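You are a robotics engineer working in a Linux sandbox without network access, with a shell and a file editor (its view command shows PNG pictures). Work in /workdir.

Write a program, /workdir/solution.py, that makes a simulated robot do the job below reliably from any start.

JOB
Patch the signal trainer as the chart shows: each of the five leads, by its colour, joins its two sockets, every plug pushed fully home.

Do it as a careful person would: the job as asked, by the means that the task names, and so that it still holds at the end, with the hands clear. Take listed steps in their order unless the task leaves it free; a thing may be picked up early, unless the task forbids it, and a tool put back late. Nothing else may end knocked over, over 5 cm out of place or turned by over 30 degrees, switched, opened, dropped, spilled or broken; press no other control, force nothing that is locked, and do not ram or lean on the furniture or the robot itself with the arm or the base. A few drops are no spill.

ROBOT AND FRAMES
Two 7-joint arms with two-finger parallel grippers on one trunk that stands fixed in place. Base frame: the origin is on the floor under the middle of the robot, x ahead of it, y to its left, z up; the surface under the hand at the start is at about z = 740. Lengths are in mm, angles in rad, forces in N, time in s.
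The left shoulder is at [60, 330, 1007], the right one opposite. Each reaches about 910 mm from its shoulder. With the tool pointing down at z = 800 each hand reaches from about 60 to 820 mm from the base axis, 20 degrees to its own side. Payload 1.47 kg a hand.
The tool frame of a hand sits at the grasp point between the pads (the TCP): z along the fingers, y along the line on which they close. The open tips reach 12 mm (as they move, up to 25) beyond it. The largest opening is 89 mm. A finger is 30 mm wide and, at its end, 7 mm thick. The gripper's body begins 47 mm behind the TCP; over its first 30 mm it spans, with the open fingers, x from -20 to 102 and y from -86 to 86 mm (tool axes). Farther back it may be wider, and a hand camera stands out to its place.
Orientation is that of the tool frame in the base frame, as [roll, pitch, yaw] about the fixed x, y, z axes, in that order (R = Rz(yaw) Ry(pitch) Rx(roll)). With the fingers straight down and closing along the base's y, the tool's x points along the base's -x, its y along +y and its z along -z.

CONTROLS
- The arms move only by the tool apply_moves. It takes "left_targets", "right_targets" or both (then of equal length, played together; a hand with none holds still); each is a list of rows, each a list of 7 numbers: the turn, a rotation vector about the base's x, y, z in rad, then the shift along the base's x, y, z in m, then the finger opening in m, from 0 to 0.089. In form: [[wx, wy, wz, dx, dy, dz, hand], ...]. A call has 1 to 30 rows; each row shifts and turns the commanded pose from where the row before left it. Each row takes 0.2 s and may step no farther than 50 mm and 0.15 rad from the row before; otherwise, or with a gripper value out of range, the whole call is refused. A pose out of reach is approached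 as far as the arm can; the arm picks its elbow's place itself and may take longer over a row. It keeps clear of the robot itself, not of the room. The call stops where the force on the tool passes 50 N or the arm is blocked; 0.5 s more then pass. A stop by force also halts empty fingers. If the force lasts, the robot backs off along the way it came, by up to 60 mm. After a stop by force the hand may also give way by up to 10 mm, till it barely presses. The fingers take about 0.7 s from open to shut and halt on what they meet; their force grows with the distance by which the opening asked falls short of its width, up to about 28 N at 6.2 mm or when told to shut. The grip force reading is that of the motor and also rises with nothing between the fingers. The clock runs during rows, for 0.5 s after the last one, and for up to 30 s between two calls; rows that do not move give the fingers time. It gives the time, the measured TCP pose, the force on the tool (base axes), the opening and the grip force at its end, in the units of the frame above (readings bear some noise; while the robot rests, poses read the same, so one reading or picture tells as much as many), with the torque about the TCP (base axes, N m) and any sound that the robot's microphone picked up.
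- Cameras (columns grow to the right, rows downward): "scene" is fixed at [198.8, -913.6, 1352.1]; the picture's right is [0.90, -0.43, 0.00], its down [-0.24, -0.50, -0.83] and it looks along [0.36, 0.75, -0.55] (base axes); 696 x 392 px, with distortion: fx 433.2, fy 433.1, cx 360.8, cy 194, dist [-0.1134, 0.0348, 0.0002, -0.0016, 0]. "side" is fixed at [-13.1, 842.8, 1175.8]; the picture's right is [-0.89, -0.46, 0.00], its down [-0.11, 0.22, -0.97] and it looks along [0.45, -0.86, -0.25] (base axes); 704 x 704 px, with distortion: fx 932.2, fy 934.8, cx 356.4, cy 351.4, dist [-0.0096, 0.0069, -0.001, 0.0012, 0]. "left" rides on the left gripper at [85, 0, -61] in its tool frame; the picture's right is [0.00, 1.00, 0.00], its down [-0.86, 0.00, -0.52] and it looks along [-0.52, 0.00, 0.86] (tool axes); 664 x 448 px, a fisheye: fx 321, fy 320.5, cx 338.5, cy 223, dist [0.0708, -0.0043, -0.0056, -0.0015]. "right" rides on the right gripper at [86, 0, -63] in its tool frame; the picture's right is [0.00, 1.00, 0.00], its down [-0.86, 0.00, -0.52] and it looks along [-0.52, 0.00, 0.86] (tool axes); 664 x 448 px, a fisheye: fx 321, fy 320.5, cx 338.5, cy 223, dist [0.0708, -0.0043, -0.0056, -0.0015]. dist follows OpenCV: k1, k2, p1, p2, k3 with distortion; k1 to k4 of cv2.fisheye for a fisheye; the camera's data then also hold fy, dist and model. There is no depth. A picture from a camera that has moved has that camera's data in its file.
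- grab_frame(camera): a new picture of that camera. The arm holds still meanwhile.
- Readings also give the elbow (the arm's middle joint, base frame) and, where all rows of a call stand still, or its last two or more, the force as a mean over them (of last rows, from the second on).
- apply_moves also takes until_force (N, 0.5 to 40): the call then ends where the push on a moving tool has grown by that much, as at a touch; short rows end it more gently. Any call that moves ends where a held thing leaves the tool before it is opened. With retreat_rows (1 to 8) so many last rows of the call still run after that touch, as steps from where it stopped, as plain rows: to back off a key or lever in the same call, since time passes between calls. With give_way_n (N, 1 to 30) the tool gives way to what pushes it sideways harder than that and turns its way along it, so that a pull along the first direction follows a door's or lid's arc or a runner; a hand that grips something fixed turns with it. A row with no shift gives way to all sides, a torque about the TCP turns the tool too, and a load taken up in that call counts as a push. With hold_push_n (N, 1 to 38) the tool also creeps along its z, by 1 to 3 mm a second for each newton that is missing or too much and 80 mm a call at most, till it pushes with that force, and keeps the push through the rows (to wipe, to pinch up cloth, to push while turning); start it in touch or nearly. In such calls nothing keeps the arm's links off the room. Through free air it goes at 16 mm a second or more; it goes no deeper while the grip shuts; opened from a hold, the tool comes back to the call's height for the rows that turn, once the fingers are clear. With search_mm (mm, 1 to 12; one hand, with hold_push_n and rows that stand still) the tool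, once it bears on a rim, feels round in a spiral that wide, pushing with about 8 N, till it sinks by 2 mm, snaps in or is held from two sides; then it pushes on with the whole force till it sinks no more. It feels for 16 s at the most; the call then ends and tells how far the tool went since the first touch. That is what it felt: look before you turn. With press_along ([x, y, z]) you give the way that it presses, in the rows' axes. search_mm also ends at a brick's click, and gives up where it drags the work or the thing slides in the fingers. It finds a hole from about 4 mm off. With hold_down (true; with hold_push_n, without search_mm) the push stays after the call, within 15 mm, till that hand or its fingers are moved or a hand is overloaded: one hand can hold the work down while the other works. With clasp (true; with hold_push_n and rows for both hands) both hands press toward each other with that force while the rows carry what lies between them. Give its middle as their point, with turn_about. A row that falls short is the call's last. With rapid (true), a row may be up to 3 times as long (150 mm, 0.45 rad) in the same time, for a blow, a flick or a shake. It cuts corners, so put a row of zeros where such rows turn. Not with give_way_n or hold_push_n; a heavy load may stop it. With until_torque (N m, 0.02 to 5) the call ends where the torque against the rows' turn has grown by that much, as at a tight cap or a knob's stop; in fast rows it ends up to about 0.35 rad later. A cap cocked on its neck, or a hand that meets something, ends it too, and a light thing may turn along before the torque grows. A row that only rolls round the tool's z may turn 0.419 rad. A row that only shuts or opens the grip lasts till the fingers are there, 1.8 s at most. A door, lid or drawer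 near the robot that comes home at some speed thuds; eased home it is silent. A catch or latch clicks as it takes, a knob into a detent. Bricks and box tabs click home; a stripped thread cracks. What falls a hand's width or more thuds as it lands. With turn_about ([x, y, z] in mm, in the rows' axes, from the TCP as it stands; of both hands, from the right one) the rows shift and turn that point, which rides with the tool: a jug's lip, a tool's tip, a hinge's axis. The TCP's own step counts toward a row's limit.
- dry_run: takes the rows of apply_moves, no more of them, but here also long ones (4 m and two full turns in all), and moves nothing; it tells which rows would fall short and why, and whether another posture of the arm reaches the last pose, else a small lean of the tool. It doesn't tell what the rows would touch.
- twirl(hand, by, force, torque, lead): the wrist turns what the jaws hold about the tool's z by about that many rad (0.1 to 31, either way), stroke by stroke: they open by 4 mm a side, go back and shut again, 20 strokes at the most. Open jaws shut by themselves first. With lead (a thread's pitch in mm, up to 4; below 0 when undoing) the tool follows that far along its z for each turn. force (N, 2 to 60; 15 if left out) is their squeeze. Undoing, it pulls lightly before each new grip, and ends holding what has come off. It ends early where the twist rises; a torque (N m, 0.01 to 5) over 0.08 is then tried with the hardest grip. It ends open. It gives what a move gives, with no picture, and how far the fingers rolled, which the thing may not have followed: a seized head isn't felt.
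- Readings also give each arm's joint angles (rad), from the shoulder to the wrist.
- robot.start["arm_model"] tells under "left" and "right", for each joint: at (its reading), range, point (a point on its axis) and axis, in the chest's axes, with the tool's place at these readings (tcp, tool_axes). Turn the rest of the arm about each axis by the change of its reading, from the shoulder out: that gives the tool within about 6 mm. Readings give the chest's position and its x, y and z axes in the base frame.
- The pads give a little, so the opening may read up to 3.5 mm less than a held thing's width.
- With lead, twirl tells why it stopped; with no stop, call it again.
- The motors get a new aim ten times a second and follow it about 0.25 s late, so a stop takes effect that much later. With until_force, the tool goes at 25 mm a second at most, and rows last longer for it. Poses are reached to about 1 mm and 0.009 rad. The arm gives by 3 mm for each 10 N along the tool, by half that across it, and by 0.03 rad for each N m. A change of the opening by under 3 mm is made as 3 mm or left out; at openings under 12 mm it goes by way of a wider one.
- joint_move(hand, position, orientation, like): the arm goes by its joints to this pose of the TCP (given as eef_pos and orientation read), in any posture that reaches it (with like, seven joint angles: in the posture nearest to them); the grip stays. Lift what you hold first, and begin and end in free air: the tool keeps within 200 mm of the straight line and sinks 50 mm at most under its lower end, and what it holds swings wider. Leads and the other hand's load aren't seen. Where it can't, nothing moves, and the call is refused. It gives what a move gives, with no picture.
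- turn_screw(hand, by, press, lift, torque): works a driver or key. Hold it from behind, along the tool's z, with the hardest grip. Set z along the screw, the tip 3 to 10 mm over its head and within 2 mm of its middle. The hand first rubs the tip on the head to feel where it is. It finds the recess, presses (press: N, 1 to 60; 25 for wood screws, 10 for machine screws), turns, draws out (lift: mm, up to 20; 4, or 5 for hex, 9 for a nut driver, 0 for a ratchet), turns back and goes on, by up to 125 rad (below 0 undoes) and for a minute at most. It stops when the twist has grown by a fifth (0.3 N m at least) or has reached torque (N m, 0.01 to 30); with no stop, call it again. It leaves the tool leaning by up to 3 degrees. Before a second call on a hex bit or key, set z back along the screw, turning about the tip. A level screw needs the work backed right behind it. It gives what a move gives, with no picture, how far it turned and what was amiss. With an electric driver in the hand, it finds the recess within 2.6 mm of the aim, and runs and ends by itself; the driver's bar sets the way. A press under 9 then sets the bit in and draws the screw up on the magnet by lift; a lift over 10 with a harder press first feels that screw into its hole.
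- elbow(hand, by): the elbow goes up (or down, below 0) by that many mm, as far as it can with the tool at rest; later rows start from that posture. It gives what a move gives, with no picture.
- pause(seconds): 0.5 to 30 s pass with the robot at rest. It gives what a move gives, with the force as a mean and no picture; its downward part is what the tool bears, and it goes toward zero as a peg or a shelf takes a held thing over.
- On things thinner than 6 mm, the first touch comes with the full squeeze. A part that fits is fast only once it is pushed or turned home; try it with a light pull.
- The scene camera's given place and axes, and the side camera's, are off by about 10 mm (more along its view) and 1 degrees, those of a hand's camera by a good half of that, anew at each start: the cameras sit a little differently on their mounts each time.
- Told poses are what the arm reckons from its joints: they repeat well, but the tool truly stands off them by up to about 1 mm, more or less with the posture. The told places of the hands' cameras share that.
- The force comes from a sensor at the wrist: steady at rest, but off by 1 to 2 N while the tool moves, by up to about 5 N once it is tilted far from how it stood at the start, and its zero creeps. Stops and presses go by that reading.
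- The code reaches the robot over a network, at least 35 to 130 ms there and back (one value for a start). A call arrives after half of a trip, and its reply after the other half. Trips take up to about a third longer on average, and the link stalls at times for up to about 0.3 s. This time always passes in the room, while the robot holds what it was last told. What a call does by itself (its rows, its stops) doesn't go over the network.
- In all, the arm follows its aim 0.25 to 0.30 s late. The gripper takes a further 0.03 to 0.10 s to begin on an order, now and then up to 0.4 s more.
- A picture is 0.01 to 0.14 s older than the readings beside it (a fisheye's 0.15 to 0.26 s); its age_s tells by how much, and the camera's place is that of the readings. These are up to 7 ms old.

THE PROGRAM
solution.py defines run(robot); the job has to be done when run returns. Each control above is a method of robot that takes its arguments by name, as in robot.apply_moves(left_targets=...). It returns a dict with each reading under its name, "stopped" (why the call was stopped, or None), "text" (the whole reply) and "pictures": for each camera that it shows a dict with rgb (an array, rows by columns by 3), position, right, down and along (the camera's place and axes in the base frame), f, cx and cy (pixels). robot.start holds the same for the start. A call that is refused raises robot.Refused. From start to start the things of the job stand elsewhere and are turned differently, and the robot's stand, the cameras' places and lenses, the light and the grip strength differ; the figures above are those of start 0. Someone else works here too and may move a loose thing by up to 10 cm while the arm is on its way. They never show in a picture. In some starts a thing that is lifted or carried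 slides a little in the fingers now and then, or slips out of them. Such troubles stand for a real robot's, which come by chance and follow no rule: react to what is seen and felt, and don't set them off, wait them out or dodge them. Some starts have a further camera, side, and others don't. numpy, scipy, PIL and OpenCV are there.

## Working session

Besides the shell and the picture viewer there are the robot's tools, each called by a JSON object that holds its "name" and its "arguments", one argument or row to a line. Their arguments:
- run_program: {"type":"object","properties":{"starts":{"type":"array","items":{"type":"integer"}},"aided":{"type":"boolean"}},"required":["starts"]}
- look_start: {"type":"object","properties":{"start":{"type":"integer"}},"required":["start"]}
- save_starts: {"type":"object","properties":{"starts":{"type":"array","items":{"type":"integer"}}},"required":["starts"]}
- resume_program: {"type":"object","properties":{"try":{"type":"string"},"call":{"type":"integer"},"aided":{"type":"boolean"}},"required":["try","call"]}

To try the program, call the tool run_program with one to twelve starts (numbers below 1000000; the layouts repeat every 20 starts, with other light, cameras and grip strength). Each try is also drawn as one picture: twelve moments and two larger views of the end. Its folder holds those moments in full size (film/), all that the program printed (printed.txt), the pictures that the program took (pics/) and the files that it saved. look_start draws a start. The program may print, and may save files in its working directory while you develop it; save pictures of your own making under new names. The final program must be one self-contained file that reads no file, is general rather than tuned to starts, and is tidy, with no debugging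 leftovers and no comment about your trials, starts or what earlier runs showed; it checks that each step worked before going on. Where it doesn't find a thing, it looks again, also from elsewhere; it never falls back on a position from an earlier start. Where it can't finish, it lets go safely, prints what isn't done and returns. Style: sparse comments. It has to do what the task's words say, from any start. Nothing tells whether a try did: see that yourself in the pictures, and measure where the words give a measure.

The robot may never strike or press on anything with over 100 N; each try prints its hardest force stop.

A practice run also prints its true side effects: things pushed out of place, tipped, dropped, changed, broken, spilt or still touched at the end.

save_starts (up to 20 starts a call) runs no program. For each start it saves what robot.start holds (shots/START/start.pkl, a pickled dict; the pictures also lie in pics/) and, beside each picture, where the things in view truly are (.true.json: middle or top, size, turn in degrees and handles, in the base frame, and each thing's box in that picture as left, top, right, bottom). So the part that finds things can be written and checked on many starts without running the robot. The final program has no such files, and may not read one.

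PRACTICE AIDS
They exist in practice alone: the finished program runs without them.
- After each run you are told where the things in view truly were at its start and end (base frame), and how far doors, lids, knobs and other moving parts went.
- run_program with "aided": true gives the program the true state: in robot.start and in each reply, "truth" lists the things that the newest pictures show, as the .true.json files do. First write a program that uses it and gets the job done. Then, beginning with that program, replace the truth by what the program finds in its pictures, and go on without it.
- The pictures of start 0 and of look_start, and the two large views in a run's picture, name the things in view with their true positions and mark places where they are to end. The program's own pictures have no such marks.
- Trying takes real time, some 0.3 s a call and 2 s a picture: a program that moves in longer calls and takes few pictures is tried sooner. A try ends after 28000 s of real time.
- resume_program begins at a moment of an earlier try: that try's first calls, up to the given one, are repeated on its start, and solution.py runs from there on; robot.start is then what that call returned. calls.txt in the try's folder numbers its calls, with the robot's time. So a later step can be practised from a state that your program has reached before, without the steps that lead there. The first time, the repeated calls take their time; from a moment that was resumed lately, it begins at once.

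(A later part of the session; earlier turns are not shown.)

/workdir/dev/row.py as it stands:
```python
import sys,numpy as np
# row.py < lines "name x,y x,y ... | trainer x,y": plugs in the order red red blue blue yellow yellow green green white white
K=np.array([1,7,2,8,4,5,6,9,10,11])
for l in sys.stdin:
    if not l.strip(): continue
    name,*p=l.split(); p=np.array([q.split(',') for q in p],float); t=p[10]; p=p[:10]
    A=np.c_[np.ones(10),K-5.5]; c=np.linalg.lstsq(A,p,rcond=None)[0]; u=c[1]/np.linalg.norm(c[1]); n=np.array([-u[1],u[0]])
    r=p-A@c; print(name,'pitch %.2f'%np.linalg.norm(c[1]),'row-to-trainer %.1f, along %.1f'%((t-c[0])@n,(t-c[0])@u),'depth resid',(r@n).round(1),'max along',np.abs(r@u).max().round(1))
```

{"name": "run_program", "arguments": {
  "starts": [1416,2519,3603,4705,5812,6913,7000,8111,9208,10318,11406,12509]
}}

```text
start 1416: the program ran to its end; ended at 734 s after 375 calls; force stops 0; side effects: none; picture: runs/032_start1416/film.png
truly, at the start (base frame, mm): red patch lead middle [567.0, -284.0, 743.0]; red patch plug middle [598.0, -99.0, 747.0], turned -25.0 degrees; red patch plug middle [537.0, -470.0, 747.0], turned 179.0 degrees; blue patch lead middle [585.0, -363.0, 743.0]; blue patch plug middle [641.0, -184.0, 747.0], turned 84.0 degrees; blue patch plug middle [554.0, -548.0, 747.0], turned 40.0 degrees; yellow patch lead middle [423.0, -330.0, 743.0]; yellow patch plug middle [423.0, -142.0, 747.0], turned -19.0 degrees; yellow patch plug middle [423.0, -518.0, 747.0], turned -165.0 degrees; green patch lead middle [485.0, -318.0, 743.0]; green patch plug middle [500.0, -130.0, 747.0], turned 175.0 degrees; green patch plug middle [471.0, -505.0, 747.0], turned 1.0 degrees; white patch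 lead middle [380.0, -327.0, 743.0]; white patch plug middle [385.0, -139.0, 747.0], turned 3.0 degrees; white patch plug middle [375.0, -515.0, 747.0], turned 172.0 degrees; brass thumb nut middle [419.0, -32.0, 747.0], turned -90.0 degrees
truly, at the end (base frame, mm): red patch lead middle [593.0, -280.0, 763.0]; red patch plug middle [645.0, -200.0, 786.0], turned -88.0 degrees; red patch plug middle [634.0, -409.0, 786.0], turned 92.0 degrees; blue patch lead middle [590.0, -323.0, 764.0]; blue patch plug middle [643.0, -235.0, 786.0], turned -91.0 degrees; blue patch plug middle [632.0, -444.0, 786.0], turned 89.0 degrees; yellow patch lead middle [537.0, -317.0, 765.0]; yellow patch plug middle [639.0, -304.0, 786.0], turned 59.0 degrees; yellow patch plug middle [637.0, -339.0, 786.0], turned -120.0 degrees; green patch lead middle [535.0, -420.0, 763.0]; green patch plug middle [636.0, -374.0, 786.0], turned 49.0 degrees; green patch plug middle [629.0, -479.0, 786.0], turned 119.0 degrees; white patch lead middle [525.0, -524.0, 765.0]; white patch plug middle [628.0, -514.0, 786.0], turned -170.0 degrees; white patch plug middle [626.0, -549.0, 786.0], turned 136.0 degrees; signal trainer middle [701.0, -360.0, 795.0], turned -93.0 degrees

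start 2519: the program ran to its end; ended at 819 s after 400 calls; force stops 0; side effects: none; picture: runs/032_start2519/film.png
truly, at the start (base frame, mm): red patch lead middle [511.0, -122.0, 743.0]; red patch plug middle [516.0, 66.0, 747.0], turned -5.0 degrees; red patch plug middle [505.0, -310.0, 747.0], turned 178.0 degrees; blue patch lead middle [520.0, -265.0, 743.0]; blue patch plug middle [525.0, -77.0, 747.0], turned -173.0 degrees; blue patch plug middle [516.0, -453.0, 747.0], turned -10.0 degrees; yellow patch lead middle [373.0, -230.0, 743.0]; yellow patch plug middle [373.0, -42.0, 747.0], turned -19.0 degrees; yellow patch plug middle [373.0, -418.0, 747.0], turned -165.0 degrees; green patch lead middle [428.0, -221.0, 743.0]; green patch plug middle [430.0, -33.0, 747.0], turned 179.0 degrees; green patch plug middle [427.0, -409.0, 747.0], turned 5.0 degrees; white patch lead middle [321.0, -213.0, 743.0]; white patch plug middle [306.0, -26.0, 747.0], turned 9.0 degrees; white patch plug middle [334.0, -401.0, 747.0], turned 178.0 degrees; brass thumb nut middle [369.0, 68.0, 747.0], turned -90.0 degrees
truly, at the end (base frame, mm): red patch lead middle [477.0, -163.0, 766.0]; red patch plug middle [550.0, -47.0, 786.0], turned 0.0 degrees; red patch plug middle [577.0, -256.0, 786.0], turned 133.0 degrees; blue patch lead middle [503.0, -175.0, 765.0]; blue patch plug middle [554.0, -82.0, 786.0], turned -82.0 degrees; blue patch plug middle [581.0, -290.0, 786.0], turned -161.0 degrees; yellow patch lead middle [465.0, -183.0, 765.0]; yellow patch plug middle [563.0, -151.0, 786.0], turned 49.0 degrees; yellow patch plug middle [568.0, -186.0, 786.0], turned -178.0 degrees; green patch lead middle [482.0, -284.0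, 763.0]; green patch plug middle [572.0, -221.0, 786.0], turned 31.0 degrees; green patch plug middle [586.0, -325.0, 786.0], turned 140.0 degrees; white patch lead middle [491.0, -388.0, 765.0]; white patch plug middle [590.0, -360.0, 786.0], turned 31.0 degrees; white patch plug middle [595.0, -395.0, 786.0], turned 152.0 degrees; signal trainer middle [634.0, -195.0, 795.0], turned -83.0 degrees

start 3603: the program ran to its end; ended at 785 s after 392 calls; force stops 0; side effects: none; picture: runs/032_start3603/film.png
truly, at the start (base frame, mm): red patch lead middle [625.0, -148.0, 743.0]; red patch plug middle [665.0, 36.0, 747.0], turned -9.0 degrees; red patch plug middle [584.0, -331.0, 747.0], turned 0.0 degrees; blue patch lead middle [572.0, -251.0, 743.0]; blue patch plug middle [564.0, -63.0, 747.0], turned 109.0 degrees; blue patch plug middle [582.0, -439.0, 747.0], turned 92.0 degrees; yellow patch lead middle [453.0, -132.0, 743.0]; yellow patch plug middle [424.0, 54.0, 747.0], turned 12.0 degrees; yellow patch plug middle [480.0, -317.0, 747.0], turned -177.0 degrees; green patch lead middle [506.0, -212.0, 743.0]; green patch plug middle [508.0, -24.0, 747.0], turned 178.0 degrees; green patch plug middle [504.0, -400.0, 747.0], turned 5.0 degrees; white patch lead middle [411.0, -218.0, 743.0]; white patch plug middle [419.0, -30.0, 747.0], turned 2.0 degrees; white patch plug middle [403.0, -406.0, 747.0], turned 172.0 degrees; brass thumb nut middle [469.0, 68.0, 747.0], turned -90.0 degrees
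truly, at the end (base frame, mm): red patch lead middle [613.0, -175.0, 763.0]; red patch plug middle [652.0, -87.0, 786.0], turned -80.0 degrees; red patch plug middle [670.0, -296.0, 786.0], turned 99.0 degrees; blue patch lead middle [622.0, -214.0, 765.0]; blue patch plug middle [655.0, -122.0, 786.0], turned -82.0 degrees; blue patch plug middle [673.0, -331.0, 786.0], turned 97.0 degrees; yellow patch lead middle [561.0, -218.0, 765.0]; yellow patch plug middle [661.0, -191.0, 786.0], turned 65.0 degrees; yellow patch plug middle [664.0, -226.0, 786.0], turned -130.0 degrees; green patch lead middle [574.0, -320.0, 763.0]; green patch plug middle [667.0, -261.0, 786.0], turned -75.0 degrees; green patch plug middle [676.0, -366.0, 786.0], turned 130.0 degrees; white patch lead middle [579.0, -424.0, 765.0]; white patch plug middle [679.0, -401.0, 786.0], turned -107.0 degrees; white patch plug middle [682.0, -436.0, 786.0], turned 139.0 degrees; signal trainer middle [730.0, -238.0, 795.0], turned -85.0 degrees

start 4705: the program ran to its end; ended at 875 s after 419 calls; force stops 0; side effects: none; picture: runs/032_start4705/film.png
truly, at the start (base frame, mm): red patch lead middle [554.0, -148.0, 743.0]; red patch plug middle [583.0, 38.0, 747.0], turned 65.0 degrees; red patch plug middle [541.0, -335.0, 747.0], turned 128.0 degrees; blue patch lead middle [524.0, -264.0, 743.0]; blue patch plug middle [553.0, -78.0, 747.0], turned 143.0 degrees; blue patch plug middle [497.0, -450.0, 747.0], turned 64.0 degrees; yellow patch lead middle [373.0, -230.0, 743.0]; yellow patch plug middle [373.0, -42.0, 747.0], turned -19.0 degrees; yellow patch plug middle [373.0, -418.0, 747.0], turned -165.0 degrees; green patch lead middle [410.0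, -223.0, 743.0]; green patch plug middle [405.0, -35.0, 747.0], turned -179.0 degrees; green patch plug middle [416.0, -410.0, 747.0], turned 7.0 degrees; white patch lead middle [314.0, -181.0, 743.0]; white patch plug middle [300.0, 7.0, 747.0], turned 9.0 degrees; white patch plug middle [328.0, -368.0, 747.0], turned 178.0 degrees; brass thumb nut middle [369.0, 68.0, 747.0], turned -90.0 degrees
truly, at the end (base frame, mm): red patch lead middle [529.0, -148.0, 762.0]; red patch plug middle [614.0, -43.0, 786.0], turned 72.0 degrees; red patch plug middle [615.0, -253.0, 786.0], turned -115.0 degrees; blue patch lead middle [562.0, -158.0, 767.0]; blue patch plug middle [614.0, -79.0, 786.0], turned -90.0 degrees; blue patch plug middle [615.0, -288.0, 786.0], turned 103.0 degrees; yellow patch lead middle [518.0, -152.0, 767.0]; yellow patch plug middle [614.0, -148.0, 786.0], turned -42.0 degrees; yellow patch plug middle [614.0, -183.0, 786.0], turned -104.0 degrees; green patch lead middle [517.0, -271.0, 764.0]; green patch plug middle [614.0, -218.0, 786.0], turned -28.0 degrees; green patch plug middle [615.0, -323.0, 786.0], turned -101.0 degrees; white patch lead middle [513.0, -374.0, 765.0]; white patch plug middle [615.0, -358.0, 786.0], turned -174.0 degrees; white patch plug middle [615.0, -393.0, 786.0], turned -109.0 degrees; signal trainer middle [680.0, -201.0, 795.0], turned -90.0 degrees

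start 5812: the program ran to its end; ended at 784 s after 397 calls; force stops 0; side effects: none; picture: runs/032_start5812/film.png
truly, at the start (base frame, mm): red patch lead middle [580.0, -268.0, 743.0]; red patch plug middle [580.0, -80.0, 747.0], turned -3.0 degrees; red patch plug middle [581.0, -456.0, 747.0], turned 180.0 degrees; blue patch lead middle [485.0, -219.0, 743.0]; blue patch plug middle [468.0, -32.0, 747.0], turned -166.0 degrees; blue patch plug middle [501.0, -406.0, 747.0], turned -3.0 degrees; yellow patch lead middle [370.0, -208.0, 743.0]; yellow patch plug middle [369.0, -20.0, 747.0], turned 3.0 degrees; yellow patch plug middle [369.0, -396.0, 747.0], turned 174.0 degrees; green patch lead middle [415.0, -216.0, 743.0]; green patch plug middle [412.0, -28.0, 747.0], turned -180.0 degrees; green patch plug middle [419.0, -404.0, 747.0], turned 6.0 degrees; white patch lead middle [332.0, -204.0, 743.0]; white patch plug middle [335.0, -16.0, 747.0], turned 4.0 degrees; white patch plug middle [329.0, -392.0, 747.0], turned 173.0 degrees; brass thumb nut middle [369.0, 68.0, 747.0], turned -90.0 degrees
truly, at the end (base frame, mm): red patch lead middle [520.0, -200.0, 763.0]; red patch plug middle [603.0, -92.0, 786.0], turned 26.0 degrees; red patch plug middle [607.0, -302.0, 786.0], turned -153.0 degrees; blue patch lead middle [562.0, -218.0, 765.0]; blue patch plug middle [603.0, -127.0, 786.0], turned -86.0 degrees; blue patch plug middle [608.0, -337.0, 786.0], turned 94.0 degrees; yellow patch lead middle [510.0, -200.0, 765.0]; yellow patch plug middle [605.0, -197.0, 786.0], turned 89.0 degrees; yellow patch plug middle [606.0, -232.0, 786.0], turned -133.0 degrees; green patch lead middle [510.0, -321.0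, 763.0]; green patch plug middle [607.0, -267.0, 786.0], turned -48.0 degrees; green patch plug middle [609.0, -372.0, 786.0], turned 171.0 degrees; white patch lead middle [508.0, -425.0, 765.0]; white patch plug middle [610.0, -407.0, 786.0], turned 49.0 degrees; white patch plug middle [611.0, -442.0, 786.0], turned 151.0 degrees; signal trainer middle [671.0, -248.0, 795.0], turned -89.0 degrees

start 6913: the program ran to its end; ended at 840 s after 418 calls; force stops 0; side effects: none; picture: runs/032_start6913/film.png
truly, at the start (base frame, mm): red patch lead middle [505.0, -269.0, 744.0]; red patch plug middle [561.0, -92.0, 747.0], turned -39.0 degrees; red patch plug middle [491.0, -454.0, 747.0], turned 173.0 degrees; blue patch lead middle [468.0, -171.0, 744.0]; blue patch plug middle [506.0, 12.0, 747.0], turned -161.0 degrees; blue patch plug middle [451.0, -359.0, 747.0], turned 32.0 degrees; yellow patch lead middle [373.0, -230.0, 743.0]; yellow patch plug middle [373.0, -42.0, 747.0], turned -19.0 degrees; yellow patch plug middle [373.0, -418.0, 747.0], turned -165.0 degrees; green patch lead middle [495.0, -175.0, 743.0]; green patch plug middle [468.0, 9.0, 747.0], turned -142.0 degrees; green patch plug middle [528.0, -359.0, 747.0], turned -13.0 degrees; white patch lead middle [305.0, -164.0, 743.0]; white patch plug middle [304.0, 24.0, 747.0], turned 5.0 degrees; white patch plug middle [305.0, -352.0, 747.0], turned 174.0 degrees; iron yoke middle [459.0, 100.0, 753.0], turned -90.0 degrees
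truly, at the end (base frame, mm): red patch lead middle [511.0, -131.0, 768.0]; red patch plug middle [565.0, -41.0, 786.0], turned -80.0 degrees; red patch plug middle [563.0, -251.0, 786.0], turned 101.0 degrees; blue patch lead middle [482.0, -179.0, 763.0]; blue patch plug middle [565.0, -76.0, 786.0], turned 53.0 degrees; blue patch plug middle [563.0, -286.0, 786.0], turned -100.0 degrees; yellow patch lead middle [463.0, -163.0, 765.0]; yellow patch plug middle [564.0, -146.0, 786.0], turned -154.0 degrees; yellow patch plug middle [564.0, -181.0, 786.0], turned 135.0 degrees; green patch lead middle [492.0, -238.0, 759.0]; green patch plug middle [563.0, -216.0, 786.0], turned -90.0 degrees; green patch plug middle [563.0, -321.0, 786.0], turned 100.0 degrees; white patch lead middle [461.0, -374.0, 765.0]; white patch plug middle [562.0, -356.0, 786.0], turned -87.0 degrees; white patch plug middle [562.0, -391.0, 786.0], turned -175.0 degrees; signal trainer middle [629.0, -199.0, 795.0], turned -91.0 degrees

start 7000: the program ran to its end; ended at 746 s after 386 calls; force stops 1, the hardest at 50 N; side effects: none; picture: runs/032_start7000/film.png
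truly, at the start (base frame, mm): red patch lead middle [484.0, -251.0, 743.0]; red patch plug middle [478.0, -64.0, 747.0], turned -32.0 degrees; red patch plug middle [499.0, -438.0, 747.0], turned -147.0 degrees; blue patch lead middle [503.0, -242.0, 744.0]; blue patch plug middle [512.0, -63.0, 747.0], turned -151.0 degrees; blue patch plug middle [463.0, -417.0, 747.0], turned -122.0 degrees; yellow patch lead middle [390.0, -175.0, 743.0]; yellow patch plug middle [415.0, 11.0, 747.0], turned 4.0 degrees; yellow patch plug middle [366.0, -362.0, 747.0], turned 155.0 degrees; green patch lead middle [408.0, -276.0, 743.0]; green patch plug middle [420.0, -89.0, 747.0], turned 138.0 degrees; green patch plug middle [401.0, -464.0, 747.0], turned 33.0 degrees; white patch lead middle [321.0, -231.0, 743.0]; white patch plug middle [330.0, -43.0, 747.0], turned 2.0 degrees; white patch plug middle [310.0, -419.0, 747.0], turned 171.0 degrees; brass thumb nut middle [369.0, 18.0, 747.0], turned -90.0 degrees
truly, at the end (base frame, mm): red patch lead middle [510.0, -211.0, 764.0]; red patch plug middle [547.0, -122.0, 786.0], turned -79.0 degrees; red patch plug middle [573.0, -331.0, 786.0], turned 100.0 degrees; blue patch lead middle [517.0, -252.0, 764.0]; blue patch plug middle [552.0, -157.0, 786.0], turned -81.0 degrees; blue patch plug middle [577.0, -365.0, 786.0], turned 100.0 degrees; yellow patch lead middle [461.0, -254.0, 764.0]; yellow patch plug middle [560.0, -227.0, 786.0], turned -10.0 degrees; yellow patch plug middle [564.0, -261.0, 786.0], turned 101.0 degrees; green patch lead middle [478.0, -359.0, 763.0]; green patch plug middle [569.0, -296.0, 786.0], turned -60.0 degrees; green patch plug middle [581.0, -400.0, 786.0], turned 148.0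 degrees; white patch lead middle [486.0, -462.0, 765.0]; white patch plug middle [586.0, -435.0, 786.0], turned -177.0 degrees; white patch plug middle [590.0, -470.0, 786.0], turned -141.0 degrees; signal trainer middle [631.0, -271.0, 795.0], turned -83.0 degrees

start 8111: the program ran to its end; ended at 789 s after 404 calls; force stops 0; side effects: none; picture: runs/032_start8111/film.png
truly, at the start (base frame, mm): red patch lead middle [619.0, -186.0, 743.0]; red patch plug middle [633.0, 1.0, 747.0], turned -7.0 degrees; red patch plug middle [604.0, -373.0, 747.0], turned 175.0 degrees; blue patch lead middle [571.0, -203.0, 743.0]; blue patch plug middle [586.0, -16.0, 747.0], turned -176.0 degrees; blue patch plug middle [555.0, -390.0, 747.0], turned -13.0 degrees; yellow patch lead middle [467.0, -226.0, 743.0]; yellow patch plug middle [467.0, -38.0, 747.0], turned 3.0 degrees; yellow patch plug middle [467.0, -414.0, 747.0], turned 174.0 degrees; green patch lead middle [519.0, -221.0, 743.0]; green patch plug middle [526.0, -34.0, 747.0], turned 177.0 degrees; green patch plug middle [513.0, -409.0, 747.0], turned 3.0 degrees; white patch lead middle [404.0, -189.0, 743.0]; white patch plug middle [406.0, -1.0, 747.0], turned 4.0 degrees; white patch plug middle [400.0, -377.0, 747.0], turned 173.0 degrees; brass thumb nut middle [469.0, 68.0, 747.0], turned -90.0 degrees
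truly, at the end (base frame, mm): red patch lead middle [586.0, -131.0, 765.0]; red patch plug middle [679.0, -33.0, 786.0], turned 62.0 degrees; red patch plug middle [664.0, -243.0, 786.0], turned -124.0 degrees; blue patch lead middle [628.0, -155.0, 765.0]; blue patch plug middle [677.0, -68.0, 786.0], turned -91.0 degrees; blue patch plug middle [662.0, -277.0, 786.0], turned 90.0 degrees; yellow patch lead middle [570.0, -144.0, 765.0]; yellow patch plug middle [672.0, -138.0, 786.0], turned -8.0 degrees; yellow patch plug middle [669.0, -173.0, 786.0], turned 92.0 degrees; green patch lead middle [586.0, -224.0, 766.0]; green patch plug middle [667.0, -208.0, 786.0], turned -21.0 degrees; green patch plug middle [659.0, -312.0, 786.0], turned 94.0 degrees; white patch lead middle [554.0, -355.0, 765.0]; white patch plug middle [657.0, -347.0, 786.0], turned -32.0 degrees; white patch plug middle [654.0, -382.0, 786.0], turned -122.0 degrees; signal trainer middle [733.0, -195.0, 795.0], turned -94.0 degrees

start 9208: the program ran to its end; ended at 782 s after 404 calls; force stops 0; side effects: none; picture: runs/032_start9208/film.png
truly, at the start (base frame, mm): red patch lead middle [615.0, -239.0, 743.0]; red patch plug middle [622.0, -51.0, 747.0], turned -8.0 degrees; red patch plug middle [604.0, -426.0, 747.0], turned 170.0 degrees; blue patch lead middle [562.0, -306.0, 744.0]; blue patch plug middle [607.0, -124.0, 747.0], turned 179.0 degrees; blue patch plug middle [503.0, -483.0, 747.0], turned -72.0 degrees; yellow patch lead middle [423.0, -330.0, 743.0]; yellow patch plug middle [423.0, -142.0, 747.0], turned -19.0 degrees; yellow patch plug middle [423.0, -518.0, 747.0], turned -165.0 degrees; green patch lead middle [531.0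, -354.0, 743.0]; green patch plug middle [515.0, -176.0, 747.0], turned -57.0 degrees; green patch plug middle [544.0, -534.0, 747.0], turned -29.0 degrees; white patch lead middle [380.0, -310.0, 743.0]; white patch plug middle [387.0, -122.0, 747.0], turned 3.0 degrees; white patch plug middle [373.0, -497.0, 747.0], turned 171.0 degrees; iron yoke middle [509.0, 0.0, 753.0], turned -90.0 degrees
truly, at the end (base frame, mm): red patch lead middle [609.0, -228.0, 761.0]; red patch plug middle [653.0, -144.0, 786.0], turned -81.0 degrees; red patch plug middle [653.0, -354.0, 786.0], turned 96.0 degrees; blue patch lead middle [611.0, -269.0, 765.0]; blue patch plug middle [653.0, -179.0, 786.0], turned -88.0 degrees; blue patch plug middle [653.0, -389.0, 786.0], turned 92.0 degrees; yellow patch lead middle [551.0, -267.0, 765.0]; yellow patch plug middle [653.0, -249.0, 786.0], turned -23.0 degrees; yellow patch plug middle [653.0, -284.0, 786.0], turned 103.0 degrees; green patch lead middle [555.0, -371.0, 764.0]; green patch plug middle [653.0, -319.0, 786.0], turned 55.0 degrees; green patch plug middle [653.0, -424.0, 786.0], turned -145.0 degrees; white patch lead middle [551.0, -475.0, 765.0]; white patch plug middle [653.0, -459.0, 786.0], turned -106.0 degrees; white patch plug middle [653.0, -494.0, 786.0], turned -154.0 degrees; signal trainer middle [718.0, -302.0, 795.0], turned -90.0 degrees

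start 10318: the program ran to its end; ended at 843 s after 424 calls; force stops 0; side effects: none; picture: runs/032_start10318/film.png
truly, at the start (base frame, mm): red patch lead middle [503.0, -264.0, 743.0]; red patch plug middle [507.0, -76.0, 747.0], turned -4.0 degrees; red patch plug middle [499.0, -452.0, 747.0], turned 178.0 degrees; blue patch lead middle [545.0, -169.0, 743.0]; blue patch plug middle [528.0, 18.0, 747.0], turned -166.0 degrees; blue patch plug middle [563.0, -356.0, 747.0], turned -3.0 degrees; yellow patch lead middle [458.0, -203.0, 743.0]; yellow patch plug middle [450.0, -15.0, 747.0], turned 6.0 degrees; yellow patch plug middle [465.0, -391.0, 747.0], turned 176.0 degrees; green patch lead middle [423.0, -227.0, 743.0]; green patch plug middle [416.0, -39.0, 747.0], turned -179.0 degrees; green patch plug middle [430.0, -414.0, 747.0], turned 8.0 degrees; white patch lead middle [321.0, -223.0, 743.0]; white patch plug middle [326.0, -35.0, 747.0], turned 3.0 degrees; white patch plug middle [315.0, -411.0, 747.0], turned 172.0 degrees; brass thumb nut middle [369.0, 68.0, 747.0], turned -90.0 degrees
truly, at the end (base frame, mm): red patch lead middle [537.0, -138.0, 764.0]; red patch plug middle [581.0, -48.0, 786.0], turned -151.0 degrees; red patch plug middle [590.0, -258.0, 786.0], turned 109.0 degrees; blue patch lead middle [550.0, -171.0, 762.0]; blue patch plug middle [582.0, -83.0, 786.0], turned -73.0 degrees; blue patch plug middle [592.0, -293.0, 786.0], turned 98.0 degrees; yellow patch lead middle [493.0, -185.0, 764.0]; yellow patch plug middle [586.0, -153.0, 786.0], turned -88.0 degrees; yellow patch plug middle [587.0, -188.0, 786.0], turned 94.0 degrees; green patch lead middle [494.0, -284.0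, 764.0]; green patch plug middle [589.0, -223.0, 786.0], turned -14.0 degrees; green patch plug middle [594.0, -328.0, 786.0], turned 124.0 degrees; white patch lead middle [494.0, -383.0, 765.0]; white patch plug middle [595.0, -363.0, 786.0], turned 10.0 degrees; white patch plug middle [597.0, -398.0, 786.0], turned 118.0 degrees; signal trainer middle [653.0, -203.0, 795.0], turned -87.0 degrees

start 11406: the program ran to its end; ended at 721 s after 376 calls; force stops 0; side effects: none; picture: runs/032_start11406/film.png
truly, at the start (base frame, mm): red patch lead middle [535.0, -203.0, 743.0]; red patch plug middle [537.0, -15.0, 747.0], turned -4.0 degrees; red patch plug middle [533.0, -391.0, 747.0], turned 179.0 degrees; blue patch lead middle [493.0, -194.0, 743.0]; blue patch plug middle [490.0, -6.0, 747.0], turned -170.0 degrees; blue patch plug middle [497.0, -382.0, 747.0], turned -7.0 degrees; yellow patch lead middle [421.0, -182.0, 743.0]; yellow patch plug middle [417.0, 6.0, 747.0], turned 4.0 degrees; yellow patch plug middle [425.0, -370.0, 747.0], turned 175.0 degrees; green patch lead middle [460.0, -230.0, 743.0]; green patch plug middle [460.0, -42.0, 747.0], turned -156.0 degrees; green patch plug middle [460.0, -418.0, 747.0], turned -20.0 degrees; white patch lead middle [379.0, -211.0, 743.0]; white patch plug middle [364.0, -24.0, 747.0], turned 9.0 degrees; white patch plug middle [393.0, -399.0, 747.0], turned 178.0 degrees; brass thumb nut middle [419.0, 68.0, 747.0], turned -90.0 degrees
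truly, at the end (base frame, mm): red patch lead middle [516.0, -152.0, 766.0]; red patch plug middle [620.0, -64.0, 786.0], turned -50.0 degrees; red patch plug middle [582.0, -271.0, 786.0], turned 114.0 degrees; blue patch lead middle [554.0, -179.0, 765.0]; blue patch plug middle [614.0, -99.0, 786.0], turned -97.0 degrees; blue patch plug middle [576.0, -305.0, 786.0], turned 83.0 degrees; yellow patch lead middle [499.0, -163.0, 765.0]; yellow patch plug middle [601.0, -168.0, 786.0], turned 5.0 degrees; yellow patch plug middle [595.0, -202.0, 786.0], turned 107.0 degrees; green patch lead middle [507.0, -243.0, 766.0]; green patch plug middle [589.0, -236.0, 786.0], turned 53.0 degrees; green patch plug middle [570.0, -340.0, 786.0], turned 89.0 degrees; white patch lead middle [461.0, -371.0, 765.0]; white patch plug middle [564.0, -374.0, 786.0], turned -53.0 degrees; white patch plug middle [557.0, -409.0, 786.0], turned 179.0 degrees; signal trainer middle [656.0, -231.0, 795.0], turned -100.0 degrees

start 12509: the program ran to its end; ended at 753 s after 393 calls; force stops 0; side effects: none; picture: runs/032_start12509/film.png
truly, at the start (base frame, mm): red patch lead middle [592.0, -235.0, 743.0]; red patch plug middle [579.0, -47.0, 747.0], turned 1.0 degrees; red patch plug middle [605.0, -422.0, 747.0], turned -177.0 degrees; blue patch lead middle [548.0, -210.0, 743.0]; blue patch plug middle [546.0, -22.0, 747.0], turned -171.0 degrees; blue patch plug middle [551.0, -398.0, 747.0], turned -8.0 degrees; yellow patch lead middle [473.0, -230.0, 743.0]; yellow patch plug middle [473.0, -42.0, 747.0], turned -19.0 degrees; yellow patch plug middle [473.0, -418.0, 747.0], turned -165.0 degrees; green patch lead middle [510.0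, -205.0, 743.0]; green patch plug middle [512.0, -17.0, 747.0], turned 179.0 degrees; green patch plug middle [509.0, -393.0, 747.0], turned 5.0 degrees; white patch lead middle [408.0, -217.0, 743.0]; white patch plug middle [416.0, -29.0, 747.0], turned 2.0 degrees; white patch plug middle [400.0, -405.0, 747.0], turned 171.0 degrees; brass thumb nut middle [469.0, 68.0, 747.0], turned -90.0 degrees
truly, at the end (base frame, mm): red patch lead middle [564.0, -185.0, 770.0]; red patch plug middle [631.0, -64.0, 786.0], turned -2.0 degrees; red patch plug middle [649.0, -273.0, 786.0], turned 134.0 degrees; blue patch lead middle [589.0, -195.0, 762.0]; blue patch plug middle [634.0, -99.0, 786.0], turned -7.0 degrees; blue patch plug middle [653.0, -308.0, 786.0], turned 122.0 degrees; yellow patch lead middle [541.0, -194.0, 763.0]; yellow patch plug middle [640.0, -169.0, 786.0], turned 57.0 degrees; yellow patch plug middle [643.0, -203.0, 786.0], turned 129.0 degrees; green patch lead middle [553.0, -299.0, 766.0]; green patch plug middle [646.0, -238.0, 786.0], turned 19.0 degrees; green patch plug middle [656.0, -343.0, 786.0], turned 133.0 degrees; white patch lead middle [558.0, -402.0, 765.0]; white patch plug middle [659.0, -378.0, 786.0], turned -42.0 degrees; white patch plug middle [662.0, -413.0, 786.0], turned 113.0 degrees; signal trainer middle [710.0, -215.0, 795.0], turned -85.0 degrees
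```

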